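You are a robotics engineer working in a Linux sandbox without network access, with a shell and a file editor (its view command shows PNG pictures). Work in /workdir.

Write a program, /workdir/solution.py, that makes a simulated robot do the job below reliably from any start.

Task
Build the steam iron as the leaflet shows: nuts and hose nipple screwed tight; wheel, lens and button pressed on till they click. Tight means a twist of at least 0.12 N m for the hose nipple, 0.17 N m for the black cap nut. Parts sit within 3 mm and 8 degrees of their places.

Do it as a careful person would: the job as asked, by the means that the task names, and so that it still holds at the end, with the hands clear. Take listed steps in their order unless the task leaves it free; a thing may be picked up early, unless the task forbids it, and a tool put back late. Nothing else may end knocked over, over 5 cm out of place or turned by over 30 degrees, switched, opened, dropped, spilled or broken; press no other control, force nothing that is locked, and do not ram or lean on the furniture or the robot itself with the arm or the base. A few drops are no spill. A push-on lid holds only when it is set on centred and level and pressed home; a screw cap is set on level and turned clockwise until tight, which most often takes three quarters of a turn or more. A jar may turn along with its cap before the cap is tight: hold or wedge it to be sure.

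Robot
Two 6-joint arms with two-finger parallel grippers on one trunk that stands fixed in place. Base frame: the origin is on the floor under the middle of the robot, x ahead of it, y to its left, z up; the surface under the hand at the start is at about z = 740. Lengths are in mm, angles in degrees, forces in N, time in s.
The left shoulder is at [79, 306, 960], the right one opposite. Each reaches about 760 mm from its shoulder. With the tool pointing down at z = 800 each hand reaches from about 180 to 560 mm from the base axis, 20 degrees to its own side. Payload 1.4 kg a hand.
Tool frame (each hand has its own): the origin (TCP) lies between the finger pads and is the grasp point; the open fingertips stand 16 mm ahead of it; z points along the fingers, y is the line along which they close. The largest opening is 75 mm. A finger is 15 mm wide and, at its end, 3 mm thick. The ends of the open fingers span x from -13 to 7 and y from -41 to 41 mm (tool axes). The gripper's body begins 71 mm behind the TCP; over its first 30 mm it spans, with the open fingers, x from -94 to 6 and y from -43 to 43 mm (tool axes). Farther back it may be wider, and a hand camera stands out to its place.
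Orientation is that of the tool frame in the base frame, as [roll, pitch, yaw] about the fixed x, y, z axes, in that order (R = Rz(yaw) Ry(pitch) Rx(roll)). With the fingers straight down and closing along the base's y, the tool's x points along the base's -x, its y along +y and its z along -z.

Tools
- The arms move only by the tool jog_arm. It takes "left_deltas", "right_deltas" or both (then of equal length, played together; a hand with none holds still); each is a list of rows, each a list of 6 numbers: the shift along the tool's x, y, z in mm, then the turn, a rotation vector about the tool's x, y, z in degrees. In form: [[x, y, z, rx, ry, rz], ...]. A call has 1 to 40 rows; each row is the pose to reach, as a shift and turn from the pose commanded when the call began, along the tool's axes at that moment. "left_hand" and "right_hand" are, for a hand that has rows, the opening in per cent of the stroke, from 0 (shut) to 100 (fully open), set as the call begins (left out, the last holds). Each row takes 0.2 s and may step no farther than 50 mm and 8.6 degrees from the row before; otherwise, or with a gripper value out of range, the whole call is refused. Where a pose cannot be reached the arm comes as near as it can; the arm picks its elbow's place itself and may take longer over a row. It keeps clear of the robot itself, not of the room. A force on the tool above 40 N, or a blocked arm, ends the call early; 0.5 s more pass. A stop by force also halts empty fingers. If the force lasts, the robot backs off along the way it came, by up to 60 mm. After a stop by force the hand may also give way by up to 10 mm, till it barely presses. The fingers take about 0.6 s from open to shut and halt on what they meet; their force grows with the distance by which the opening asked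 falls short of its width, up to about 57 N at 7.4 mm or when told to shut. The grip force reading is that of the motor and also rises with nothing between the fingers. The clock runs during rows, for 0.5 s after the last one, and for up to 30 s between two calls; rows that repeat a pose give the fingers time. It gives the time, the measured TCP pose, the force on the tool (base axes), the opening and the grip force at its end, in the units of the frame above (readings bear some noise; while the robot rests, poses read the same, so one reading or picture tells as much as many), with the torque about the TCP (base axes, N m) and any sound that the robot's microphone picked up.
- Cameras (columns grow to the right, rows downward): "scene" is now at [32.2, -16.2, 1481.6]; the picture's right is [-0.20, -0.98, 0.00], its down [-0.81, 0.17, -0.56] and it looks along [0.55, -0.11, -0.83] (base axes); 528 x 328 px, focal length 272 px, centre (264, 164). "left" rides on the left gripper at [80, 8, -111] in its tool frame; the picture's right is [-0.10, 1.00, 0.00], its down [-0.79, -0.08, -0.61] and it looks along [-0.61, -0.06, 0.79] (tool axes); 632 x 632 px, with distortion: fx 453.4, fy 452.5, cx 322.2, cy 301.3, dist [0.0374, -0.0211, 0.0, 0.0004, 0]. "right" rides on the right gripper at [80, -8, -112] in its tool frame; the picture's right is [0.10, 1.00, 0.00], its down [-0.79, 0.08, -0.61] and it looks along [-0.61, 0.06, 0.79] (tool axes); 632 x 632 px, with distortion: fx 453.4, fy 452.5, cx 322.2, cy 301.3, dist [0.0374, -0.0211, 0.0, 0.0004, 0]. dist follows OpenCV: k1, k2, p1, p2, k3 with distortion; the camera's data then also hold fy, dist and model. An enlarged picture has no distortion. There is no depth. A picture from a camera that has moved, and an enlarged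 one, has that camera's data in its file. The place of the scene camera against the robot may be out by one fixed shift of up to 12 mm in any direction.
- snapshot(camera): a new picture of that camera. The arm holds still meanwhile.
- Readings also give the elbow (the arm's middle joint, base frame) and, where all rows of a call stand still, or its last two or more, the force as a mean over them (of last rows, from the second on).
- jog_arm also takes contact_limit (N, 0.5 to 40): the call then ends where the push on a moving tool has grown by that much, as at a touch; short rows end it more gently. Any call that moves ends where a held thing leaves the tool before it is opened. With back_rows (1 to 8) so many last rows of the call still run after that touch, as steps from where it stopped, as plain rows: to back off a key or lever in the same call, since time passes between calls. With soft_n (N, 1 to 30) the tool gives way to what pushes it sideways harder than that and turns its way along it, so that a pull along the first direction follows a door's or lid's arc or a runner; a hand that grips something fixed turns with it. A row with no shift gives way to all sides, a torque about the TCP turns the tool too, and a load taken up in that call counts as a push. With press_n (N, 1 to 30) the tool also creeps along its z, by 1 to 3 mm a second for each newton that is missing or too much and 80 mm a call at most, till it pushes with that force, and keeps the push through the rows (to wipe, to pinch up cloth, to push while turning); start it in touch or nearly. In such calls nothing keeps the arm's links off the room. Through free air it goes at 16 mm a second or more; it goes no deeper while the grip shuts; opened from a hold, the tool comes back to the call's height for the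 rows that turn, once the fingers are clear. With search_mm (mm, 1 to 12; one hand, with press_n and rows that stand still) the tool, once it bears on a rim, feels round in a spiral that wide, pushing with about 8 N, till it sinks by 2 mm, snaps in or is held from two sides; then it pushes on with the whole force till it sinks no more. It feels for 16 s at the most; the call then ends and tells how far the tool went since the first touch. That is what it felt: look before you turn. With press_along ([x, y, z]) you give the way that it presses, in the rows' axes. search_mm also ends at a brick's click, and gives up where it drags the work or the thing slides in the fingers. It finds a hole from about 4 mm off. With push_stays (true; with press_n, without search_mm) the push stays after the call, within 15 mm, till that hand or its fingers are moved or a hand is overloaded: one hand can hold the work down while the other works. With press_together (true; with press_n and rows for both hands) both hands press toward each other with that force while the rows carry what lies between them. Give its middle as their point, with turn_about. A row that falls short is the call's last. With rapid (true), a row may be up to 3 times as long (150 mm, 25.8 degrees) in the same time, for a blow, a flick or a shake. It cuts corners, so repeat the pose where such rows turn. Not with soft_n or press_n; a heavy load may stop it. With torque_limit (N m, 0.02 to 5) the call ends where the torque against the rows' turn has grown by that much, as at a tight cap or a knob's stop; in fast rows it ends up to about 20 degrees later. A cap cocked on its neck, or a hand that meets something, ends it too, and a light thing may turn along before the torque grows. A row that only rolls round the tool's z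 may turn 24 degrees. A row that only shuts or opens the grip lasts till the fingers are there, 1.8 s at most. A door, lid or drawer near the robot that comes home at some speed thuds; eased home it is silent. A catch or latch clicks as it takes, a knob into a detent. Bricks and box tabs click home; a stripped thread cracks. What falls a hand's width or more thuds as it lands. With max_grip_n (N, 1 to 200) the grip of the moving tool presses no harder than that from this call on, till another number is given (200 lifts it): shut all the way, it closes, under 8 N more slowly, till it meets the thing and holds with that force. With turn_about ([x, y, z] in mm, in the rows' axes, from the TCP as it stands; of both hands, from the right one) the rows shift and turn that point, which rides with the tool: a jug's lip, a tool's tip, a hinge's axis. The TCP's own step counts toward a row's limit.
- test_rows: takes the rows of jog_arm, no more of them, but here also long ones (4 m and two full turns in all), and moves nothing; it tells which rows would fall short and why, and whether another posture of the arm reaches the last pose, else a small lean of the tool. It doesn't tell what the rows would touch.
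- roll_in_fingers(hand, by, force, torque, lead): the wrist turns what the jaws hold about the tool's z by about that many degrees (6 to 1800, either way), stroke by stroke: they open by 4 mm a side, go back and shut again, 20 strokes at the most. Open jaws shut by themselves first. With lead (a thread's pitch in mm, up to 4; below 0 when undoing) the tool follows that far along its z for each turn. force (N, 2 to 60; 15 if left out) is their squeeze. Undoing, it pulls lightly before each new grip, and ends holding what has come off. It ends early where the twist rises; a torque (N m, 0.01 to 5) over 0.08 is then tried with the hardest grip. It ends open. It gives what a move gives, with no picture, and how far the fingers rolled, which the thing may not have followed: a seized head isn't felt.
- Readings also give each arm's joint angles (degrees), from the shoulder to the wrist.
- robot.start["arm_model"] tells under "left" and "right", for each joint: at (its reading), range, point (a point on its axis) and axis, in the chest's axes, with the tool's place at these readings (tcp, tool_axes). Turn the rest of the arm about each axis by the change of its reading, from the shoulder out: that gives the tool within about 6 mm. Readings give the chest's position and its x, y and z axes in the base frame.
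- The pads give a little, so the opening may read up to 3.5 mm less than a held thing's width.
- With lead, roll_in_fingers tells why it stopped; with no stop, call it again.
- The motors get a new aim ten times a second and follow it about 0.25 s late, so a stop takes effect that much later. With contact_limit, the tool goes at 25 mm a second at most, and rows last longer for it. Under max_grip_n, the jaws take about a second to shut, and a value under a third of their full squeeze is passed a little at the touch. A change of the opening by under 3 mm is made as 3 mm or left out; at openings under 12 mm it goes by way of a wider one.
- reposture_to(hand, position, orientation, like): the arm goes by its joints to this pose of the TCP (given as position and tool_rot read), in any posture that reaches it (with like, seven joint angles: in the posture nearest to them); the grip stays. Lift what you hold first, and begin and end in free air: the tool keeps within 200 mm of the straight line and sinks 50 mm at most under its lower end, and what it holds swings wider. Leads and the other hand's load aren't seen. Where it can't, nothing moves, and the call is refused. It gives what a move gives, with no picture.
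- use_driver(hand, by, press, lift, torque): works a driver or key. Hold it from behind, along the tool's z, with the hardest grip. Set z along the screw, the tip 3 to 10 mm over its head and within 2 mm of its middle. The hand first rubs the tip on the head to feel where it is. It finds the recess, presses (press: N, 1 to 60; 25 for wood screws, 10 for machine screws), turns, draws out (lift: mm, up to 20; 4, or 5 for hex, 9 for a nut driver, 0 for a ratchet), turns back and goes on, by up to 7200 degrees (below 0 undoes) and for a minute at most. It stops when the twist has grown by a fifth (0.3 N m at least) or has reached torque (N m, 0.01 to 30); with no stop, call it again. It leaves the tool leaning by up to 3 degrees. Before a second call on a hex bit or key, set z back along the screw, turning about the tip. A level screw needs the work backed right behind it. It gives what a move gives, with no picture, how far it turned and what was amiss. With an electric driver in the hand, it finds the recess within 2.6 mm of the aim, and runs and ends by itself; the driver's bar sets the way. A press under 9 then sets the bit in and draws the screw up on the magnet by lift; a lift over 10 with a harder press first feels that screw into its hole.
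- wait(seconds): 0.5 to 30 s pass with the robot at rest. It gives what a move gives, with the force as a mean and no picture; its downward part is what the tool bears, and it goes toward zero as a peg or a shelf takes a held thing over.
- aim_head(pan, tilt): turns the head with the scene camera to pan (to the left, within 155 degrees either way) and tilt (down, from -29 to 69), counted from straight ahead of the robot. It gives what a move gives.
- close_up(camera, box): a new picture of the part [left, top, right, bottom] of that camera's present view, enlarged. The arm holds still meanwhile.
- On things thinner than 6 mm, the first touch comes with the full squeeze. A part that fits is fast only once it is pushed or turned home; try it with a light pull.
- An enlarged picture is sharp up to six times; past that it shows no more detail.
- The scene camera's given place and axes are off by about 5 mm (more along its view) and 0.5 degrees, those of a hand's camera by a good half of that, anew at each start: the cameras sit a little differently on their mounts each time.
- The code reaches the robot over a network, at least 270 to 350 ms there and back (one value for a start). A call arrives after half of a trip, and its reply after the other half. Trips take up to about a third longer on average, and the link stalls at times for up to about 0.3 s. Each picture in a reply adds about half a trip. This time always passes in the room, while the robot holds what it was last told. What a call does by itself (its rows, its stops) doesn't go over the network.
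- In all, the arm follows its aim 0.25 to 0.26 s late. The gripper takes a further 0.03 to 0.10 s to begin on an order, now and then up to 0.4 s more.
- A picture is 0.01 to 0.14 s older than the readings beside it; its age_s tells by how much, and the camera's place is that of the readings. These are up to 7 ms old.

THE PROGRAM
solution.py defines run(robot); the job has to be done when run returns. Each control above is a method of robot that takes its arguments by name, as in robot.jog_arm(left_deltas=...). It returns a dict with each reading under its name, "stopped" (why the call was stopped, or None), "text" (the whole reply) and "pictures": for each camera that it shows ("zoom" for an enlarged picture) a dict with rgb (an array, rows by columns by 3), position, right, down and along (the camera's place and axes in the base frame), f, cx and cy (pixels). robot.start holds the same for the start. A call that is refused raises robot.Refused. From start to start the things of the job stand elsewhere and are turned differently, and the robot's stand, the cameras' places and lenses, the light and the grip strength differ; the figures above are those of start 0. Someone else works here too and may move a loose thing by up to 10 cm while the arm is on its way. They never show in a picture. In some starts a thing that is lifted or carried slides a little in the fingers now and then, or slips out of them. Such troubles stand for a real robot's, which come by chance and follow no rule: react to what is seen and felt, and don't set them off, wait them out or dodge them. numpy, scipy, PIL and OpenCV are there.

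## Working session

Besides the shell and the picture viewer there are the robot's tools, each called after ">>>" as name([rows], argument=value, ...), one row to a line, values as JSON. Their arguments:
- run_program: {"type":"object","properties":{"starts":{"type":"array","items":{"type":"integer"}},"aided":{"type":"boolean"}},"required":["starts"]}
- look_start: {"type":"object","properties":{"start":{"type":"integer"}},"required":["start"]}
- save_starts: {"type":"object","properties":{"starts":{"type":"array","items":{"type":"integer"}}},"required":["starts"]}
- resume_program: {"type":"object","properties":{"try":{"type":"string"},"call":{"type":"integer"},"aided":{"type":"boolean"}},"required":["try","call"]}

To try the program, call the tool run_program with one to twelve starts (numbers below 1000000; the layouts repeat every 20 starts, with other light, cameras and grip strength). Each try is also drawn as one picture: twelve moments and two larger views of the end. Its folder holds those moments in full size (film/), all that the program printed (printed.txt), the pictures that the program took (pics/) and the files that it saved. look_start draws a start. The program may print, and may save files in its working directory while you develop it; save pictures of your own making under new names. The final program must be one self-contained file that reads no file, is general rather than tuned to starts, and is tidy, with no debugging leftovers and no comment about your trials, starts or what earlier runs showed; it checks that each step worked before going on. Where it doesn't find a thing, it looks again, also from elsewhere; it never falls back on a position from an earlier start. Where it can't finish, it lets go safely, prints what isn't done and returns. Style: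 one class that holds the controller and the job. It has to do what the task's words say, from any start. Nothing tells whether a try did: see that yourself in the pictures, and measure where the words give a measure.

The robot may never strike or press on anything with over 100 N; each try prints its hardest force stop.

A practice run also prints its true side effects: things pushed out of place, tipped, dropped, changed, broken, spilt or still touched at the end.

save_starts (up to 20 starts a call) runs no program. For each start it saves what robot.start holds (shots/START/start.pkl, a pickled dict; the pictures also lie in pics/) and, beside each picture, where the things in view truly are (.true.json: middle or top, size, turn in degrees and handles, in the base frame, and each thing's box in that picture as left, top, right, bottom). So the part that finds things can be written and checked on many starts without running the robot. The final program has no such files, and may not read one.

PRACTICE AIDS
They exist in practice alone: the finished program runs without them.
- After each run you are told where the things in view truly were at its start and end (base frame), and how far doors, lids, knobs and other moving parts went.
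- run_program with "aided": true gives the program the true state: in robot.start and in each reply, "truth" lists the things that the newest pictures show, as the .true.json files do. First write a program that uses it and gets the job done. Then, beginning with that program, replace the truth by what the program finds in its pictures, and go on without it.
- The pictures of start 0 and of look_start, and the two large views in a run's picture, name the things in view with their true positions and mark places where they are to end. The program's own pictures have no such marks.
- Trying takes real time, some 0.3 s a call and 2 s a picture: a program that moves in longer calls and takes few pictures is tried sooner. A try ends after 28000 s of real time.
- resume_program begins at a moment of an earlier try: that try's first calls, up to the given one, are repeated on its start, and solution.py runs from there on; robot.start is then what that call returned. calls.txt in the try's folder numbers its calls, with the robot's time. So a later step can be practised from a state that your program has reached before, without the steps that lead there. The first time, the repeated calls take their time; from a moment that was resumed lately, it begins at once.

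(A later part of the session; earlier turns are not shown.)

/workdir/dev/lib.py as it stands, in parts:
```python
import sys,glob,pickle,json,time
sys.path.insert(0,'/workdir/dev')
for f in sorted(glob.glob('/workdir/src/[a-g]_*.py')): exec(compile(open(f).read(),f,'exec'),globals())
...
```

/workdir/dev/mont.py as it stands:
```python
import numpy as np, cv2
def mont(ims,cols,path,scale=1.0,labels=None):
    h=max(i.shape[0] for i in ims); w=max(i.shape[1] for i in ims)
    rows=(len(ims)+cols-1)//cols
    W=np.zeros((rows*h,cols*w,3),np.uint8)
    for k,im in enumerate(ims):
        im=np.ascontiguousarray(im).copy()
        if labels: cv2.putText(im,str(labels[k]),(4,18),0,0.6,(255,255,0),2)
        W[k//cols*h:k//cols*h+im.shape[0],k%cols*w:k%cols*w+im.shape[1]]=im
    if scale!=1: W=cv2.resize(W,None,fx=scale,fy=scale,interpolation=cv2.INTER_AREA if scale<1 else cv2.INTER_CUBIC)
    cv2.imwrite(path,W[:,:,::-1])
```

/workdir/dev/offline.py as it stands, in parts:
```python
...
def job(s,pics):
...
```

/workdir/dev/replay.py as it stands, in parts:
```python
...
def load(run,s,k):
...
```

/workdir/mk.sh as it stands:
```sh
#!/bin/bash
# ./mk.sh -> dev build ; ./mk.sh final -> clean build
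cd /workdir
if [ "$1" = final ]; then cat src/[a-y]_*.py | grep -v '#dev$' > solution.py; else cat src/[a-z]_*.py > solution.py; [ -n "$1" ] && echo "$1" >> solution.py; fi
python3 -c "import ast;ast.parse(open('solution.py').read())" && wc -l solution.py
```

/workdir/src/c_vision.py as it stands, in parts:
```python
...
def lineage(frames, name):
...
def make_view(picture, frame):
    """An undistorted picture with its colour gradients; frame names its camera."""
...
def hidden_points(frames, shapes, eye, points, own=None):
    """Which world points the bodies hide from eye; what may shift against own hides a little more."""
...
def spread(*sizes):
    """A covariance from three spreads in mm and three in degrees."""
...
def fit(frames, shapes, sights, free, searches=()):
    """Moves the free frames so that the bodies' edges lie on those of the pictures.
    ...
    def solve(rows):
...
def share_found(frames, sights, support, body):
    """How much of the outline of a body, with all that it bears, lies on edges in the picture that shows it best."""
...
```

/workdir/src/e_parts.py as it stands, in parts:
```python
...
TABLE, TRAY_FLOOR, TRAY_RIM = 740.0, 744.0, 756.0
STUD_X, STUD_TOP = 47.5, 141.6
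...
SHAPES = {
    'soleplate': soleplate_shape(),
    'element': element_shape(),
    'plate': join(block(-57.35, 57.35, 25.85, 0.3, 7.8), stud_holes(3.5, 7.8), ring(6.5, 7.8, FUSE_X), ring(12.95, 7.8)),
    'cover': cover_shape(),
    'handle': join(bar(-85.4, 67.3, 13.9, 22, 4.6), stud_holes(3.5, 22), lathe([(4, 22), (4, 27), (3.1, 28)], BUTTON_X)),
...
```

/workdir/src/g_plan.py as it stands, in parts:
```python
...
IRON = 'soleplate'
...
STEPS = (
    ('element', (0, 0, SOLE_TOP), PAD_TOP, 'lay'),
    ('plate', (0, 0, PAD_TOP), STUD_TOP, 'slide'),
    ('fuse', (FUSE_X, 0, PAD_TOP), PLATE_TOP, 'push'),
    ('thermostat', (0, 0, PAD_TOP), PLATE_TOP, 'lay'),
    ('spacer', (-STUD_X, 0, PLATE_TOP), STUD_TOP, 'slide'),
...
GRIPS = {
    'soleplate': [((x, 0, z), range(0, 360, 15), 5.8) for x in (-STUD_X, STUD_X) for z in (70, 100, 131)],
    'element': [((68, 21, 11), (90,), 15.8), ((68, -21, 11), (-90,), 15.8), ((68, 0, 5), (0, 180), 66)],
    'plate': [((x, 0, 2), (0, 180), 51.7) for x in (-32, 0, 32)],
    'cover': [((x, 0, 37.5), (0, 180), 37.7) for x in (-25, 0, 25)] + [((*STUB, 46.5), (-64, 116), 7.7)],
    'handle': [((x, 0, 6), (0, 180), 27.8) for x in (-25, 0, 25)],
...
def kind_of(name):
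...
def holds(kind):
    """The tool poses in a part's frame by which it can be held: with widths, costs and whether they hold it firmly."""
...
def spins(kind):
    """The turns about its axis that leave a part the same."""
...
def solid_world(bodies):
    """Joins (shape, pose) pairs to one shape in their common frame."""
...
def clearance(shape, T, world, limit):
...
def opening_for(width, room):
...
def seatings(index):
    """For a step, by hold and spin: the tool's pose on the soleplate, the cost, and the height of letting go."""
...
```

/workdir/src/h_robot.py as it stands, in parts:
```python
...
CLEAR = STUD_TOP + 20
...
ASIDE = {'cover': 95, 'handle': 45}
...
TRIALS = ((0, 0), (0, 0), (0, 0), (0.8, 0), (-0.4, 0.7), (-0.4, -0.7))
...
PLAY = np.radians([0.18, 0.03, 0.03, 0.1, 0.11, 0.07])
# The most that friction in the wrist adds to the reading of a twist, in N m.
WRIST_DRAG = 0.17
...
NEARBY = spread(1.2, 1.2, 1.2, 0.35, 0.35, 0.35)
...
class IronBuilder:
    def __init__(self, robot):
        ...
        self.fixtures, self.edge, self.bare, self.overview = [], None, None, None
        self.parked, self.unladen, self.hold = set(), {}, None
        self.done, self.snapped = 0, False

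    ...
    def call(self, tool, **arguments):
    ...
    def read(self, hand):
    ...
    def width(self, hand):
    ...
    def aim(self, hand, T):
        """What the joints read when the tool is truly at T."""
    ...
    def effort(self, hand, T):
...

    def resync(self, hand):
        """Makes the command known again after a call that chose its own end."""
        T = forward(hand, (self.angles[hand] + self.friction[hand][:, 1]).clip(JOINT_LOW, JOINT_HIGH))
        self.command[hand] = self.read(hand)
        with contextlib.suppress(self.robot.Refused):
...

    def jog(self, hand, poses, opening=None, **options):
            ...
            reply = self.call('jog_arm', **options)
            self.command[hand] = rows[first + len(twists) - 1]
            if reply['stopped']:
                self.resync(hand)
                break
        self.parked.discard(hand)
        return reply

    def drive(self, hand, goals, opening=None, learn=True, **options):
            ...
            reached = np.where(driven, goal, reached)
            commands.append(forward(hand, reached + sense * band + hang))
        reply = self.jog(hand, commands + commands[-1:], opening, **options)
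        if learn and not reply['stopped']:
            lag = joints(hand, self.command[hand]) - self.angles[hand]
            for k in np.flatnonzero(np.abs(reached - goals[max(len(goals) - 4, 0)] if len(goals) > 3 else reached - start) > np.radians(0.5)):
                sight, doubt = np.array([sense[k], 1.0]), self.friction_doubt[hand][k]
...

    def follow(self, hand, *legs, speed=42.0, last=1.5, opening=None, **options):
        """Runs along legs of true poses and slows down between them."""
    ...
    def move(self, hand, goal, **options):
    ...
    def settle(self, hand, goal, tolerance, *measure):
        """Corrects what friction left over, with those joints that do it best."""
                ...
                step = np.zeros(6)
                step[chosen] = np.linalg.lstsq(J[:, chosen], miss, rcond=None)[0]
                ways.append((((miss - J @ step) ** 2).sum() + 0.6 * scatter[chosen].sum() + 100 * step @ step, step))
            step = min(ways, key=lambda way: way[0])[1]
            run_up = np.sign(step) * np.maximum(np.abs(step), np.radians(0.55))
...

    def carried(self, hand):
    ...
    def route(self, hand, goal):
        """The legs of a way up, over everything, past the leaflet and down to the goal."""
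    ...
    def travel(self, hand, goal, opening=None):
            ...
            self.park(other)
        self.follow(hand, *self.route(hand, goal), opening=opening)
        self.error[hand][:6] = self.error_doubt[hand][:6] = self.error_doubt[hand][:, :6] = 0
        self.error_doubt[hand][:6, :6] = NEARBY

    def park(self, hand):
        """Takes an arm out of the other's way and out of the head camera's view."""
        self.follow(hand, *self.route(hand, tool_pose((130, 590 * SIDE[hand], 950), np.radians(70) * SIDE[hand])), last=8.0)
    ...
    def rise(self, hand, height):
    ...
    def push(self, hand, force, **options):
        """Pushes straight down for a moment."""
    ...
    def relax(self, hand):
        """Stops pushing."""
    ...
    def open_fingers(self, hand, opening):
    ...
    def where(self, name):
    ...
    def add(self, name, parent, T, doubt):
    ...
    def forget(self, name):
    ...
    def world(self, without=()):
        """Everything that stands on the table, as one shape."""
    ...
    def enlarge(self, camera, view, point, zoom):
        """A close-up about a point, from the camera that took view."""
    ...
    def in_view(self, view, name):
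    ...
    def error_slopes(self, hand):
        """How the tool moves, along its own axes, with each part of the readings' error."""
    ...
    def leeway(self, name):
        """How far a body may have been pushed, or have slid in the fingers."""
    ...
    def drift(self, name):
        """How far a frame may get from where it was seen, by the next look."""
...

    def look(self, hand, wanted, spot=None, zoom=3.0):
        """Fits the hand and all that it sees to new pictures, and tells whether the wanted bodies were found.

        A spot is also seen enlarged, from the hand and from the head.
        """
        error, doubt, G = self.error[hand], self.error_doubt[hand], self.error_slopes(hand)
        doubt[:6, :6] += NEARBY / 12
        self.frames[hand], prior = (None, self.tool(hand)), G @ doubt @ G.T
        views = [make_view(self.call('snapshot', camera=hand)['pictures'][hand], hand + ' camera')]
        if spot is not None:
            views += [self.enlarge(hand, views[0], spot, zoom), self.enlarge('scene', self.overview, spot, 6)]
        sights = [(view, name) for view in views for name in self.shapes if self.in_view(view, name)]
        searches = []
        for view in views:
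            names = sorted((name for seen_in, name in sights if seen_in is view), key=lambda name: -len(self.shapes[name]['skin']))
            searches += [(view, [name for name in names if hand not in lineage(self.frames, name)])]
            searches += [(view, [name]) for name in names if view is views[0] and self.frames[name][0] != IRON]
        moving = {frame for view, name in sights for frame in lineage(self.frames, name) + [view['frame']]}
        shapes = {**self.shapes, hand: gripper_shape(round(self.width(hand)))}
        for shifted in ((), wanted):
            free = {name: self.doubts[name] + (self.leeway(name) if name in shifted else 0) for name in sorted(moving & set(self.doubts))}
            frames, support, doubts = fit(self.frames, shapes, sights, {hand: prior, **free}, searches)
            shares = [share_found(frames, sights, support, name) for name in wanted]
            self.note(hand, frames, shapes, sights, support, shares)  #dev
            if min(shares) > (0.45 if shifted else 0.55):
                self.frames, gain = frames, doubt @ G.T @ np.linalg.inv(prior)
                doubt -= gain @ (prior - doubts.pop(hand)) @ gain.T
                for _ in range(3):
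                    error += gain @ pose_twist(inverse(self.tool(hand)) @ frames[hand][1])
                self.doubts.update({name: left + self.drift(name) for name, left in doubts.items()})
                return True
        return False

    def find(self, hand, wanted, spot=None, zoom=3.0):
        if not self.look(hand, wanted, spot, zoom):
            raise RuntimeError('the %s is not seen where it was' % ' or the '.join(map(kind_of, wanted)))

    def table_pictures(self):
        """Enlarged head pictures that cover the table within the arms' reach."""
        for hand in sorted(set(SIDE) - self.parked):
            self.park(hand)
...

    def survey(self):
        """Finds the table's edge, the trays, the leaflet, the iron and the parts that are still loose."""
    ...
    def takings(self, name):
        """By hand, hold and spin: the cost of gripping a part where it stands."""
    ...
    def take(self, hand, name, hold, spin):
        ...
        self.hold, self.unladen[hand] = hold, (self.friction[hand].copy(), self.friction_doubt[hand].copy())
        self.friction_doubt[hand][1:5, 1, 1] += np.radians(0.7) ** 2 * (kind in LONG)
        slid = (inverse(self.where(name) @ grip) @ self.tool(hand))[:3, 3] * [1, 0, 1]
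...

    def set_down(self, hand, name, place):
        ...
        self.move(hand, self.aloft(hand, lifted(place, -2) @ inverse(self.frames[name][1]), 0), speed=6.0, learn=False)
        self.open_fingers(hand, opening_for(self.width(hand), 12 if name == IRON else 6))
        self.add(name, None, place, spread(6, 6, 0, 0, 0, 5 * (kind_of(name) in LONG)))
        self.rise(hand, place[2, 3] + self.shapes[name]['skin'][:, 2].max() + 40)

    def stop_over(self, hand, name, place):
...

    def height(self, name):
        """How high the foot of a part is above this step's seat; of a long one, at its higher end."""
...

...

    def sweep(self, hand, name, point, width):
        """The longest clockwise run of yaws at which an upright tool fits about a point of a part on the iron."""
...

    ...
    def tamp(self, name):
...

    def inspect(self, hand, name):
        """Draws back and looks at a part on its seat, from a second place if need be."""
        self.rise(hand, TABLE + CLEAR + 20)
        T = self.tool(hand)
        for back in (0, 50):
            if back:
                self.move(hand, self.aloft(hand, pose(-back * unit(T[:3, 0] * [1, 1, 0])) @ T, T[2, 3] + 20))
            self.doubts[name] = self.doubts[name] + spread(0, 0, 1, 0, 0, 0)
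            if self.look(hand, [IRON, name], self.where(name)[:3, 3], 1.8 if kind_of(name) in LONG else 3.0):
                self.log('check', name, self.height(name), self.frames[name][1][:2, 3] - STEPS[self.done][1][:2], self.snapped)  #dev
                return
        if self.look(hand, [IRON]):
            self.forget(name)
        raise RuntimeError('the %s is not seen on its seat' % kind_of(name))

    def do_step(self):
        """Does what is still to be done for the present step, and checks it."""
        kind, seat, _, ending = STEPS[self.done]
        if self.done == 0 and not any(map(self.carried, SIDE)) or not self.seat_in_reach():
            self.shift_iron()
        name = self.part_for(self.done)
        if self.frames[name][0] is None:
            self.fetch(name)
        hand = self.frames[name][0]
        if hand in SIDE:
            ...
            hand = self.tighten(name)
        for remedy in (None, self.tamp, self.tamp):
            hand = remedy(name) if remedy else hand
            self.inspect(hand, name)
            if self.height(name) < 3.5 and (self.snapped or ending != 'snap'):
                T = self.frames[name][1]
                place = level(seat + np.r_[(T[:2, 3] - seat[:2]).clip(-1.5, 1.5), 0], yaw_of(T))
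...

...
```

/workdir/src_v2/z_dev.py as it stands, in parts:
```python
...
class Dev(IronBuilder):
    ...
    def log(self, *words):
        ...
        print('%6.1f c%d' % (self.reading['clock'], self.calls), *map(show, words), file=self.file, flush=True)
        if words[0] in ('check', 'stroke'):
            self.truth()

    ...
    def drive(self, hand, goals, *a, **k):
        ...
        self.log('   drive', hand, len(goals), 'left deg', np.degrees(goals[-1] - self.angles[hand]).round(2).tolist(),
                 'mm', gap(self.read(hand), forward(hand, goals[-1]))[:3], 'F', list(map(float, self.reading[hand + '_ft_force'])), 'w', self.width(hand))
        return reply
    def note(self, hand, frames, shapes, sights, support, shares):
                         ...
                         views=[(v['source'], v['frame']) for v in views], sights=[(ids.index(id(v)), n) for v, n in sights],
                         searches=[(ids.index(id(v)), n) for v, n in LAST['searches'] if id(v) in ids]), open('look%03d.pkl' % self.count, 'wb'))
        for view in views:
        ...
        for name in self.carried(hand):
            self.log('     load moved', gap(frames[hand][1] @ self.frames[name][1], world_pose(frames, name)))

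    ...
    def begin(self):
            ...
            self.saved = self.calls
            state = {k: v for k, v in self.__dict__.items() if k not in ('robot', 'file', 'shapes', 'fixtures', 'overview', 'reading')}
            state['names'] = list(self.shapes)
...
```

View /tmp/a.png

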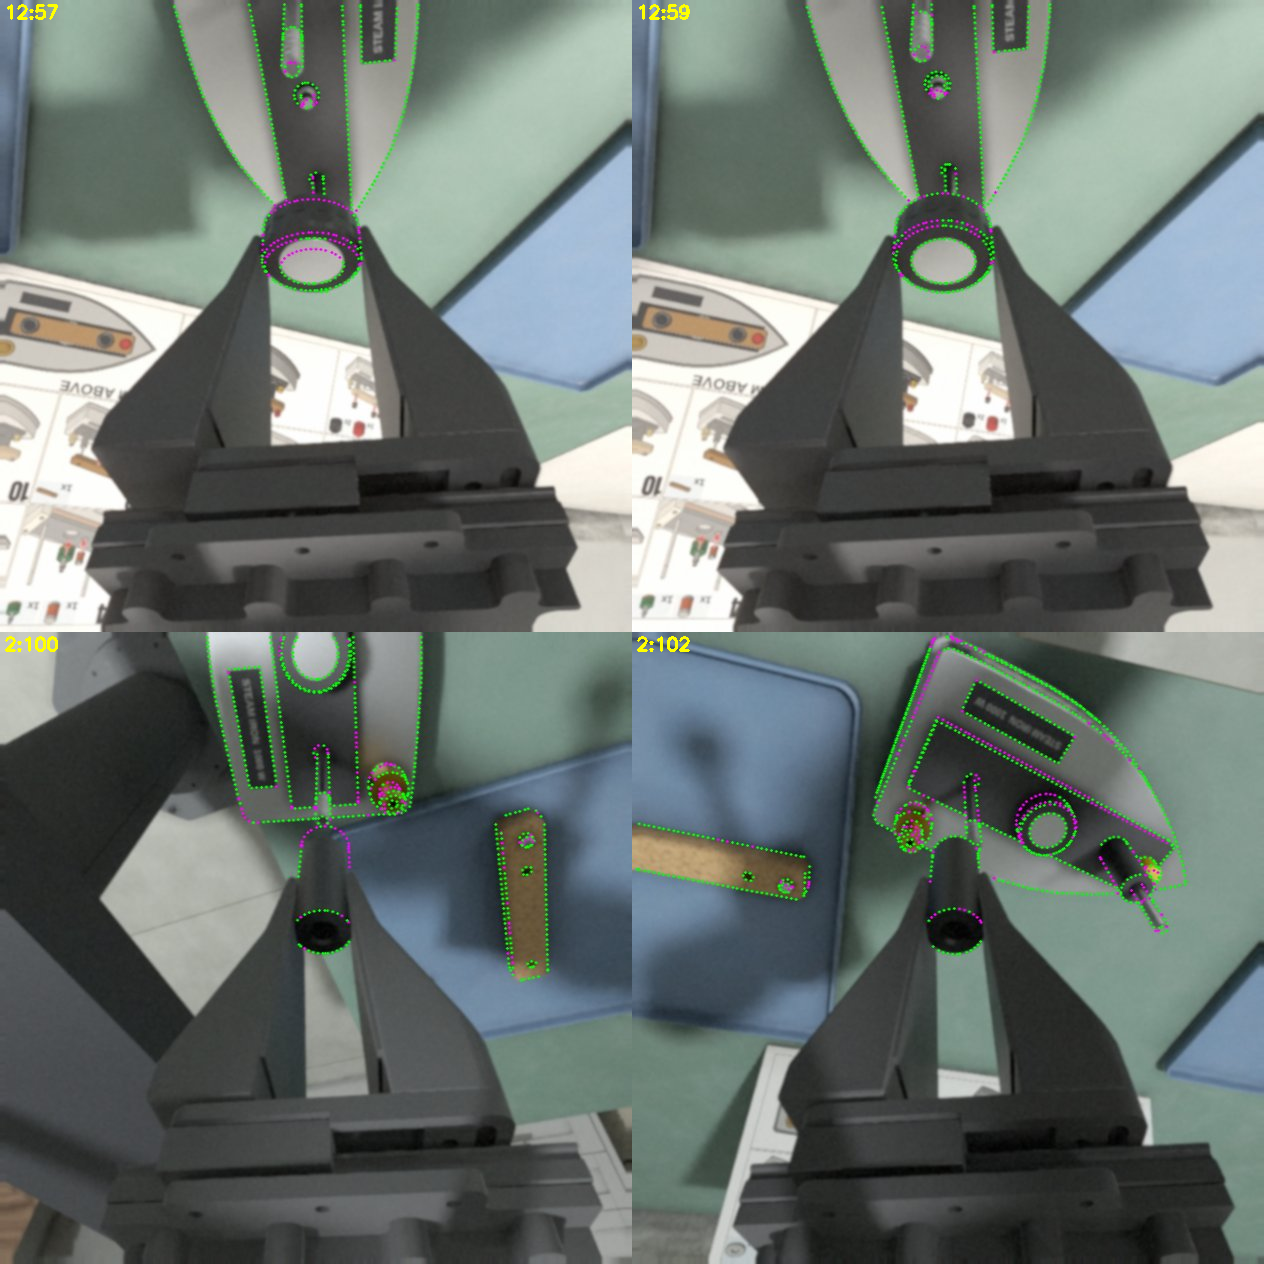

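```bash
cd /workdir && cat > dev/sag.py <<'P'
import sys,glob,re,pickle,collections; sys.path.insert(0,'/workdir/dev')
from lib import *
D=collections.defaultdict(list)
for f in sorted(glob.glob('/workdir/runs/01[4-9]_start*/log.txt')):
    L=open(f).read().split('\n'); prev=False
    for i,l in enumerate(L):
        m=re.search(r'look (\d+) .* (left|right) hand moved',l)
        if not m: continue
        held='load moved' in L[i+1]
        if held and not prev and ' drive ' in L[i-1]:
            P=pickle.load(open(f.replace('log.txt','look%03d.pkl'%int(m[1])),'rb')); h=P['hand']; fr=P['frames']
            n=[k for k in P['names'] if fr[k][0]==h][0]
            left=np.radians(eval(re.search(r'left deg (\[.*?\])',L[i-1])[1]))
            q=joints(h,fr[h][1]); com=fr[n][1]@pose(SHAPES[kind_of(n)]['skin'].mean(0))
            dz=slopes(lambda a:forward(h,a)@com,q)[2]/1000*9.81
            D[kind_of(n)].append((dz,left))
        prev=held
for k,v in D.items():
    A=np.array([a for a,b in v]); B=np.array([b for a,b in v])
    print(k,len(v),'m/kp per joint x1000',((A*B).sum(0)/np.maximum((A*A).sum(0),1e-9)*1000).round(1)[1:5],'rms deg',np.degrees(B.std(0)).round(2), 'com',SHAPES[k]['skin'].mean(0).round())
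P
python3 dev/sag.py
```

```text
element 24 m/kp per joint x1000 [ 2.   2.3 13.2 -0. ] rms deg [0.16 0.59 1.6  1.65 1.34 0.14] com [-3.  0.  5.]
plate 17 m/kp per joint x1000 [ 4.9  1.9 37.3 13.2] rms deg [0.14 0.36 0.43 0.37 0.51 0.16] com [-0. -0.  4.]
fuse 17 m/kp per joint x1000 [ 0.7 -0.4 -3.3 12.4] rms deg [0.09 0.38 0.47 0.44 0.1  0.12] com [ 0.  0. 11.]
thermostat 18 m/kp per joint x1000 [-0.4 -0.9  6.9  6.7] rms deg [0.17 0.33 0.35 0.39 0.24 0.15] com [ 0. -0. 17.]
spacer 34 m/kp per joint x1000 [ 0.1 -0.8 -1.6  3.7] rms deg [0.1  0.38 0.43 0.22 0.22 0.15] com [-0.  0.  8.]
cover 23 m/kp per joint x1000 [ 4.4  2.3 30.1 26.8] rms deg [0.27 0.42 0.41 0.69 0.67 0.19] com [ 4.  4. 28.]
wheel 15 m/kp per joint x1000 [  0.4  -0.8 -14.1 -59.8] rms deg [0.11 0.24 0.26 0.15 0.18 0.18] com [ 0. -0.  8.]
lens 13 m/kp per joint x1000 [-0.7  0.4 -0.4 -6.2] rms deg [0.12 0.29 0.26 0.22 0.31 0.18] com [ 0. -0.  6.]
nipple 13 m/kp per joint x1000 [ 0.8  0.8  6.  -7.6] rms deg [0.17 0.25 0.27 0.29 0.19 0.26] com [ 0.  0. 13.]
post 26 m/kp per joint x1000 [ -0.9   0.2 -10.6   2.9] rms deg [0.25 0.29 0.45 0.51 0.25 0.21] com [-0.  0. 22.]
handle 13 m/kp per joint x1000 [ 0.1 -0.4 10.5 11. ] rms deg [0.33 0.37 0.48 0.37 0.26 0.16] com [-12.  -0.  12.]
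washer 24 m/kp per joint x1000 [-0.6  0.   8.   4.6] rms deg [0.25 0.34 0.58 0.35 0.24 0.15] com [-0.  0.  1.]
nut 22 m/kp per joint x1000 [-0.4 -0.1 -1.3 -5.5] rms deg [0.14 0.28 0.31 0.21 0.36 0.14] com [ 0. -0.  9.]
button 9 m/kp per joint x1000 [  0.1  -1.2 -14.  -22.9] rms deg [0.08 0.28 0.28 0.21 0.22 0.14] com [-0.  0.  6.]
```

```bash
cd /workdir && cp -r src src_v3 && ./mk.sh final && cat > /tmp/t.py <<'P'
import sys; sys.path.insert(0,'/workdir/dev'); sys.argv=['x']
from offline import *
np.set_printoptions(precision=1,suppress=True,linewidth=200)
pics,_=pickle.load(open('/workdir/runs/007_start6/data.pkl','rb'))
j=job(6,[p for k,p in pics.items() if k!='full']); j.survey()
for s,T in j.fixtures: print([k for k,v in dict(T=S.TRAY,L=S.LEAFLET,R=S.RIB,B=S.ROBOT).items() if v is s],T[:3,3],np.degrees(S.yaw_of(T)))
name=[n for n in j.shapes if n.startswith('cover')][0]; C=j.where(name); print(C[:3,3],np.degrees(S.yaw_of(C)))
yaws=list(range(50,150,8))
S.GRIPS['cover']=[((*S.STUB,46.5),yaws,7.7)]+[((x,0,37.5),(y,),37.7) for x in (-25,0,25,60) for y in (0,180)]
S.holds.cache_clear()
t=j.takings(name)['right'][:,0]; n=len(yaws)*len(S.TILTS)
print(yaws); print(t[:n].reshape(len(S.TILTS),-1))
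for d in (30,45,60,75,90):
    j.frames[name]=(None,S.pose((-d,0,0))@C); t=j.takings(name)['right'][:,0]; print(d,t[:n].reshape(len(S.TILTS),-1).min(0),t[n:].min())
P
python3 /tmp/t.py
```

```text
1781 solution.py
['B'] [0. 0. 0.] 0.0
['T'] [572.1 245.7 740. ] -173.81138453493236
['T'] [ 597.  -422.5  740. ] -3.708448484384284
['L'] [789.7 -86.5 740. ] -0.6502997994657045
['R'] [ 471.7 -507.2  752. ] -3.708448484384284
['R'] [ 474.9 -455.2  752. ] -3.708448484384284
[ 682.9 -435.8  744. ] -93.73363150791202
[50, 58, 66, 74, 82, 90, 98, 106, 114, 122, 130, 138, 146]
[[ inf  inf  inf  inf  inf  inf  inf  inf  inf  inf  inf  inf  inf]
 [ inf  inf  inf  inf  inf  inf  inf  inf  inf  inf  inf  inf  inf]
 [ inf  inf  inf  inf  inf  inf  inf  inf  inf  inf  inf  inf  inf]
 [ inf  inf  inf  inf  inf  inf  inf  inf  inf  inf  inf  inf  inf]
 [ inf  inf  inf  inf  inf  inf  inf  inf  inf  inf  inf  inf  inf]
 [ inf  inf  inf  inf  inf  inf  inf  inf  inf  inf  inf  inf  inf]
 [ inf 19.4 16.2 15.5 15.6 17.1  inf  inf  inf  inf  inf  inf  inf]
 [17.1 15.5 15.3 15.4 15.3  inf 16.4 19.8  inf  inf  inf  inf  inf]]
30 [14.  14.  13.2 13.  13.  13.7 14.  14.4 15.6  inf  inf  inf  inf] inf
45 [12.9 12.6 12.6 12.6 12.6 12.6 12.7 14.  14.4 16.5  inf  inf  inf] inf
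60 [12.6 12.6 12.6 12.6 12.6 12.6 12.6 12.6 13.9 15.2  inf  inf  inf] inf
75 [11.9 11.1 10.8 10.9 10.9 11.1 11.7 12.6 12.6 14.  16.1  inf  inf] inf
90 [10.9 10.9 10.8 10.9 10.8 10.9 10.8 11.  12.6 12.7 14.5  inf  inf] inf
```

```bash
cd /workdir && cat > /tmp/ed.py <<'P'
import re
def sub(path, old, new, count=1):
    s=open(path).read()
    assert s.count(old)>=1, (path, old[:60])
    assert count!=1 or s.count(old)==1, ('many', old[:60])
    open(path,'w').write(s.replace(old,new))
def between(path, start, end, new):
    s=open(path).read(); i=s.index(start); j=s.index(end,i) if end else len(s)
    open(path,'w').write(s[:i]+new+s[j:])
H='/workdir/src/h_robot.py'; G='/workdir/src/g_plan.py'; Z='/workdir/src/z_dev.py'; F='/workdir/src/f_survey.py'; V='/workdir/src/c_vision.py'; A='/workdir/src/a_geom.py'
P
cat > /tmp/e1.py <<'P'
from ed import *
sub(H,'''# The most that friction in the wrist''','''# The weight of the heavier parts in N, and how far each joint gives under a N mm.
WEIGHT = {'element': 1.4, 'plate': 1.9, 'cover': 2.7, 'handle': 0.6}
GIVE = 1e-3 / np.array([80, 80, 80, 10, 10, 10])
# The most that friction in the wrist''')
sub(H,"self.parked, self.unladen, self.hold = set(), {}, None","self.parked, self.unladen, self.hold, self.witness = set(), {}, None, {}")
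sub(H,'''    def resync(self, hand):
        """Makes the command known again after a call that chose its own end."""
        T = forward(hand, (self.angles[hand] + self.friction[hand][:, 1]).clip(JOINT_LOW, JOINT_HIGH))
''','''    def sag(self, hand, angles):
        """How far the joints give under what the hand holds."""
        return sum(WEIGHT.get(kind_of(name), 0) * slopes(lambda q: forward(hand, q) @ self.frames[name][1], angles)[2]
                   for name in self.carried(hand)) * GIVE

    def resync(self, hand):
        """Makes the command known again after a call that chose its own end."""
        angles = self.angles[hand] + self.friction[hand][:, 1] + self.sag(hand, self.angles[hand])
        T = forward(hand, angles.clip(JOINT_LOW - 0.05, JOINT_HIGH + 0.05))
''')
sub(H,'''            self.command[hand] = rows[first + len(twists) - 1]
            if reply['stopped']:
''','''            self.command[hand] = rows[first + len(twists) - 1]
            if 'out of reach' in reply['text']:
                reply = dict(reply, stopped='out of reach')
            if reply['stopped']:
''')
sub(H,'''        self.parked.discard(hand)
        return reply''','''        self.parked.discard(hand)
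        self.witness.pop(hand, None)
        return reply''')
sub(H,"commands.append(forward(hand, reached + sense * band + hang))","commands.append(forward(hand, reached + sense * band + hang + self.sag(hand, reached)))")
sub(H,'''        if learn and not reply['stopped']:
            lag = joints(hand, self.command[hand]) - self.angles[hand]
''','''        if learn and not reply['stopped'] and reached[2] > np.radians(42):
            lag = joints(hand, self.command[hand]) - self.angles[hand] - self.sag(hand, reached)
''')
sub(H,'''                step[chosen] = np.linalg.lstsq(J[:, chosen], miss, rcond=None)[0]
                ways.append((((miss - J @ step) ** 2).sum() + 0.6 * scatter[chosen].sum() + 100 * step @ step, step))
''','''                step[chosen] = np.linalg.solve(J[:, chosen].T @ J[:, chosen] + 300 * np.eye(chosen.sum()), miss @ J[:, chosen])
                step = (self.angles[hand] + step).clip(JOINT_LOW - 0.03, JOINT_HIGH + 0.03) - self.angles[hand]
                ways.append((((miss - J @ step) ** 2).sum() + 0.6 * scatter[chosen].sum() + 300 * step @ step, step))
''')
sub(H,"np.radians(0.7) ** 2 * (kind in LONG)","np.radians(0.4) ** 2 * (kind in LONG)")
sub(H,'''        self.open_fingers(hand, opening_for(self.width(hand), 12 if name == IRON else 6))
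        self.add(name, None, place, spread(6, 6, 0, 0, 0, 5 * (kind_of(name) in LONG)))
''','''        self.add(name, None, place, spread(6, 6, 0, 0, 0, 5 * (kind_of(name) in LONG)))
        self.open_fingers(hand, opening_for(self.width(hand), 12 if name == IRON else 6))
''')
between(H,"    def look(self, hand, wanted","    def find(self, hand",'''    def look(self, hand, wanted, spot=None, zoom=3.0):
        """Fits the hand and all that it sees to new pictures, and tells whether the wanted bodies were found.

        A spot is also seen enlarged: from the hand, from the head, and from the other hand if that is a witness.
        """
        self.frames.update({arm: (None, self.tool(arm)) for arm in SIDE})
        error, doubt, G = self.error[hand], self.error_doubt[hand], self.error_slopes(hand)
        doubt[:6, :6] += NEARBY / 12
        views, arms = [make_view(self.call('snapshot', camera=hand)['pictures'][hand], hand + ' camera')], [hand]
        if spot is not None:
            views += [self.enlarge(hand, views[0], spot, zoom), self.enlarge('scene', self.overview, spot, 6)]
            for arm in set(self.witness) - {hand}:
                views.append(self.enlarge(arm, self.witness[arm], spot, zoom))
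                arms.append(arm)
        priors = {arm: self.error_slopes(arm) @ self.error_doubt[arm] @ self.error_slopes(arm).T for arm in arms}
        shapes = {**self.shapes, **{arm: gripper_shape(round(self.width(arm))) for arm in SIDE}}
        sights = [(view, name) for view in views for name in self.shapes
                  if self.frames[name][0] in (None, IRON, hand) and self.in_view(view, name)]
        searches = []
        for view in views:
            names = sorted((name for seen_in, name in sights if seen_in is view), key=lambda name: -len(shapes[name]['skin']))
            searches += [(view, [name for name in names if self.frames[name][0] != hand])]
            searches += [(view, [name]) for name in names if view is views[0] and self.frames[name][0] != IRON]
        trusting = [(view, names) for view, names in searches if names != self.carried(hand)]
        moving = {frame for view, name in sights for frame in lineage(self.frames, name) + [view['frame']]}
        results = []
        for shifted, sought in (((), searches), ((), trusting), (wanted, searches))[::1 if self.carried(hand) else 2]:
            free = {name: self.doubts[name] + (self.leeway(name) if name in shifted else 0)
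                    for name in sorted(moving & set(self.doubts))}
            frames, support, doubts = fit(self.frames, shapes, sights, {**priors, **free}, sought)
            shares = [share_found(frames, sights, support, name) for name in wanted]
            self.note(hand, frames, shapes, sights, support, shares)  #dev
            results.append((min(shares) - 0.03 * bool(shifted), frames, doubts))
            if min(shares) > 0.6:
                break
        share, frames, doubts = max(results, key=lambda result: result[0])
        if share > 0.43:
            self.frames, gain = frames, doubt @ G.T @ np.linalg.inv(priors[hand])
            doubt -= gain @ (priors[hand] - doubts[hand]) @ gain.T
            for _ in range(3):
                error += gain @ pose_twist(inverse(self.tool(hand)) @ frames[hand][1])
            self.doubts.update({name: left + self.drift(name) for name, left in doubts.items() if name not in SIDE})
            self.last_view = views[0]  #dev
        return share > 0.43

''')
sub(H,'''    def table_pictures(self):''','''    def viewpoints(self, hand, point, distance, tilts):
        """The tool poses that point at a point from a distance, the easiest first."""
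        tools = np.array([tool_pose(point, yaw, tilt) @ pose((0, 0, -distance))
                          for yaw in np.radians(range(0, 360, 10)) for tilt in np.radians(tilts)])
        efforts = self.effort(hand, tools) + np.abs(self.aim(hand, tools)[:, 4:]).sum(1) / 4
        return [tools[k] for k in np.argsort(efforts) if np.isfinite(efforts[k]) and clearance(gripper_shape(75), tools[k], self.world(), 30) >= 30]

    def call_witness(self, hand):
        """Has the other hand watch the iron from the side, while this one works over it."""
        other, = set(SIDE) - {hand}
        centre, tool = apply(self.where(IRON), (0, 0, STEPS[self.done][2] - 20)), self.tool(hand)
        busy = solid_world([(gripper_shape(75), tool), (make_shape(hulls=[cuboid((-120, 100), (-60, 60), (0, 220))]), self.where(IRON))])
        sight = unit((centre - self.where('head')[:3, 3])[:2])
        tools = [T for distance in (240, 290) for T in self.viewpoints(other, centre, distance, (40, 52))
                 if (T[1, 3] - centre[1]) * SIDE[other] > 100 and clearance(gripper_shape(75), T, busy, 45) >= 45]
        if tools and other not in self.witness:
            best = min(tools, key=lambda T: self.effort(other, T) + 2 * abs(T[:2, 2] @ sight) + 2 * T[2, 2] ** 2
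                       + hidden_points({hand: (None, tool)}, {hand: gripper_shape(75)}, apply(T, self.frames[other + ' camera'][1][:3, 3]), centre[None]).sum() * 5)
            self.log('witness', best[:3, 3], best[:3, 2], np.degrees(self.aim(other, best)))  #dev
            self.follow(other, *self.route(other, best), opening=75)
            self.renew_nearby(other)
            self.look(other, [IRON], centre, 1.8)
            self.witness[other] = make_view(self.call('snapshot', camera=other)['pictures'][other], other + ' camera')

    def table_pictures(self):''')
sub(H,'''        self.follow(hand, *self.route(hand, goal), opening=opening)
        self.error[hand][:6] =''','''        self.follow(hand, *self.route(hand, goal), opening=opening)
        self.renew_nearby(hand)

    def renew_nearby(self, hand):
        """Drops that part of the readings' error which held only where the hand was."""
        self.error[hand][:6] =''')
between(H,"    def height(self, name):","    def sweep(self",'''    def offsets(self, name):
        """Where the middle of a part's foot, or its two holes, stand from this step's seat."""
        ends = spots((-STUD_X, STUD_X) if kind_of(name) in LONG else (0,), (0,), 0)
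        parent, T = self.frames[name]
        if parent in SIDE:
            T = inverse(self.where(IRON)) @ self.tool(parent) @ T
        return apply(T, ends) - ends - self.seat()

    def height(self, name):
        return self.offsets(name)[:, 2].max()

    def mount(self, hand, name):
        """Brings a held part over its seat, lines it up by sight and puts it on."""
        kind, seat, entry, ending = STEPS[self.done]
        costs = self.puttings(self.done, self.where(IRON)[None])[hand][0, self.hold]
        spin, long, way_in = costs.argmin(), kind in LONG, entry - seat[2]
        if not np.isfinite(costs[spin]):
            self.put_aside()
            raise RuntimeError('the seat of the %s is out of reach' % kind)

        def at(height, shift=(0, 0)):
            return self.where(IRON) @ pose(self.seat() + (*shift, height)) @ spins(kind)[spin] @ inverse(self.frames[name][1])

        def mouth():
            return apply(self.frames[name][1], (0, 0, STUD_TOP - entry if kind == 'cover' else 0))

        def sighting():
            spot = apply(self.tool(hand), mouth()) - UP * 45 * (kind == 'cover')
            return hand, [IRON, name], spot, 1.8 if long else 3.0

        def gone_in():
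            self.relax(hand)
            self.look(*sighting())
            self.log('entered', kind, way_in - self.height(name), self.offsets(name).ravel().tolist() and self.offsets(name).round(1).tolist(), self.snapped)  #dev
            deep = way_in - self.height(name) > (4.5 if ending == 'slide' else 2.5)
            return self.snapped or deep and np.linalg.norm(self.offsets(name)[:, :2], axis=1).max() < 3 + 1.5 * long

        top, aside = CLEAR - seat[2], ASIDE.get(kind, 0)
        self.travel(hand, min(at(top, (0, aside)), at(top, (0, -aside)), key=lambda T: self.effort(hand, T)))
        if not self.look(hand, [IRON, name]):
            self.find(hand, [IRON, name], (apply(self.where(IRON), seat) + self.where(name)[:3, 3]) / 2, 1.8)
        if aside:
            self.move(hand, lifted(self.tool(hand), max(top - self.offsets(name)[:, 2].min(), 0)))
        self.move(hand, at(top), speed=25.0)
        if top > way_in + 30:
            self.settle(hand, at(top), 2.5, mouth(), long)
        depth, self.snapped = max(way_in - 12, -2), False
        for attempt, shift in enumerate(TRIALS):
            if attempt:
                self.move(hand, lifted(self.tool(hand), way_in + 4 - self.offsets(name)[:, 2].min()), speed=6.0)
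            if attempt > 1 or kind == 'cover':
                self.call_witness(hand)
            self.move(hand, swung(hand, at(way_in, shift), 6), speed=14.0)
            for tolerance in (1.2, 0.55, 0.55, 0.7, 0.9)[attempt > 0:]:
                self.settle(hand, swung(hand, at(way_in, shift), 6), tolerance, mouth(), long, True)
                self.find(*sighting())
                miss = np.linalg.norm(self.miss(hand, swung(hand, at(way_in, shift), 6), mouth(), long, True)[0])
                self.log('hover', kind, miss, self.offsets(name).round(1).tolist())  #dev
                if miss < min(tolerance + 0.25, 0.8):
                    break
            start = self.tool(hand)
            arc = [swung(hand, start, rise) for rise in np.linspace(0, at(way_in - 2)[2, 3] - start[2, 3], 4)]
            self.follow(hand, arc + line(arc[-1], at(depth)), speed=3.0, learn=False)
            if ending == 'snap' and not self.snapped and np.linalg.norm(self.offsets(name)[0, :2]) < 2:
                self.push(hand, 24)
            if gone_in():
                break
            if (attempt % 3 == 2 or ending == 'push') and not long and lean_of(start) > np.radians(150):
                self.move(hand, at(depth), speed=3.0, learn=False)
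                self.push(hand, 8, search_mm=4)
                self.move(hand, at(depth), speed=3.0, learn=False)
                if gone_in():
                    break
        else:
            raise RuntimeError('the %s did not go on' % kind)
        if ending == 'slide':
            drop = seatings(self.done)[2][self.hold, spin]
            for _ in range(3):
                with contextlib.suppress(RuntimeError):
                    self.move(hand, at(drop - 1), speed=5.0, learn=False, contact_limit=22)
                if self.height(name) < drop + 6:
                    break
                self.relax(hand)
                self.look(*sighting())
        elif ending != 'lay':
            self.push(hand, {'snap': 10 if self.snapped else 24, 'push': 16, 'screw': 4}[ending])
        self.log('seated', kind, self.height(name), self.snapped)  #dev
        self.let_go_at = self.height(name)
        place = pose(self.seat() + UP * (ending == 'screw') * self.height(name)) @ spins(kind)[spin]
        self.forget(name)
        self.add(name, IRON, place, spread(0.5, 0.5, 1.2, 0.2, 0.2, 0.6 * long))
        self.open_fingers(hand, opening_for(self.width(hand) + 1, 3.5))

''')
between(H,"    def inspect(self, hand, name):","    def do_step",'''    def inspect(self, hand, name):
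        """Draws back and looks at a part on its seat, from other places too if need be."""
        self.rise(hand, TABLE + CLEAR + 20)
        centre, (_, seated), doubt = self.where(name)[:3, 3], self.frames[name], self.doubts[name] + spread(0, 0, 1, 0, 0, 0)
        stuck = lifted(seated, self.let_go_at - self.height(name))
        seen_from = []
        for _ in range(3):
            for T in (seated, stuck)[:1 + (self.let_go_at > 6)]:
                self.add(name, IRON, T, doubt)
                if self.look(hand, [IRON, name], self.where(name)[:3, 3], 1.8 if kind_of(name) in LONG else 3.0):
                    self.log('check', name, self.height(name), self.frames[name][1][:2, 3] - STEPS[self.done][1][:2], self.snapped)  #dev
                    return
            self.add(name, IRON, seated, doubt)
            tools = [T for T in self.viewpoints(hand, centre, TABLE + CLEAR + 45 - centre[2], (0, 13, 24))
                     if all(span(gap(T, other)) > 300 for other in seen_from)]
            if not tools or len(seen_from) == 2:
                break
            seen_from.append(tools[0])
            self.travel(hand, tools[0], 60)
        if self.look(hand, [IRON], centre):
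            self.forget(name)
        raise RuntimeError('the %s is not seen on its seat' % kind_of(name))

''')
sub(H,'''        for remedy in (None, self.tamp, self.tamp):
            hand = remedy(name) if remedy else hand
            self.inspect(hand, name)
            if self.height(name) < 3.5 and (self.snapped or ending != 'snap'):
''','''        for tamped in range(3):
            hand = self.tamp(name) if tamped else hand
            self.inspect(hand, name)
            if self.height(name) < 3.5 and (self.snapped or ending != 'snap' or tamped == 2):
''')
sub(H,"self.done, self.snapped = 0, False","self.done, self.snapped, self.let_go_at = 0, False, 0.0")
sub(H,"            self.last_view = views[0]  #dev\n","")
sub(H,"self.offsets(name).ravel().tolist() and ","")
sub(Z,"if words[0] in ('check', 'stroke'):","if words[0] in ('check', 'stroke') or words[:2] == ('hover', 'cover'):")
sub(Z,"'w', self.width(hand))","'w', self.width(hand), 'q', np.degrees(self.angles[hand]).round().astype(int).tolist())")
sub(Z,"('robot', 'file', 'shapes', 'fixtures', 'overview', 'reading')","('robot', 'file', 'shapes', 'fixtures', 'overview', 'reading', 'witness')")
P
cd /tmp && python3 e1.py && cd /workdir && ./mk.sh
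```

```text
2011 solution.py
```

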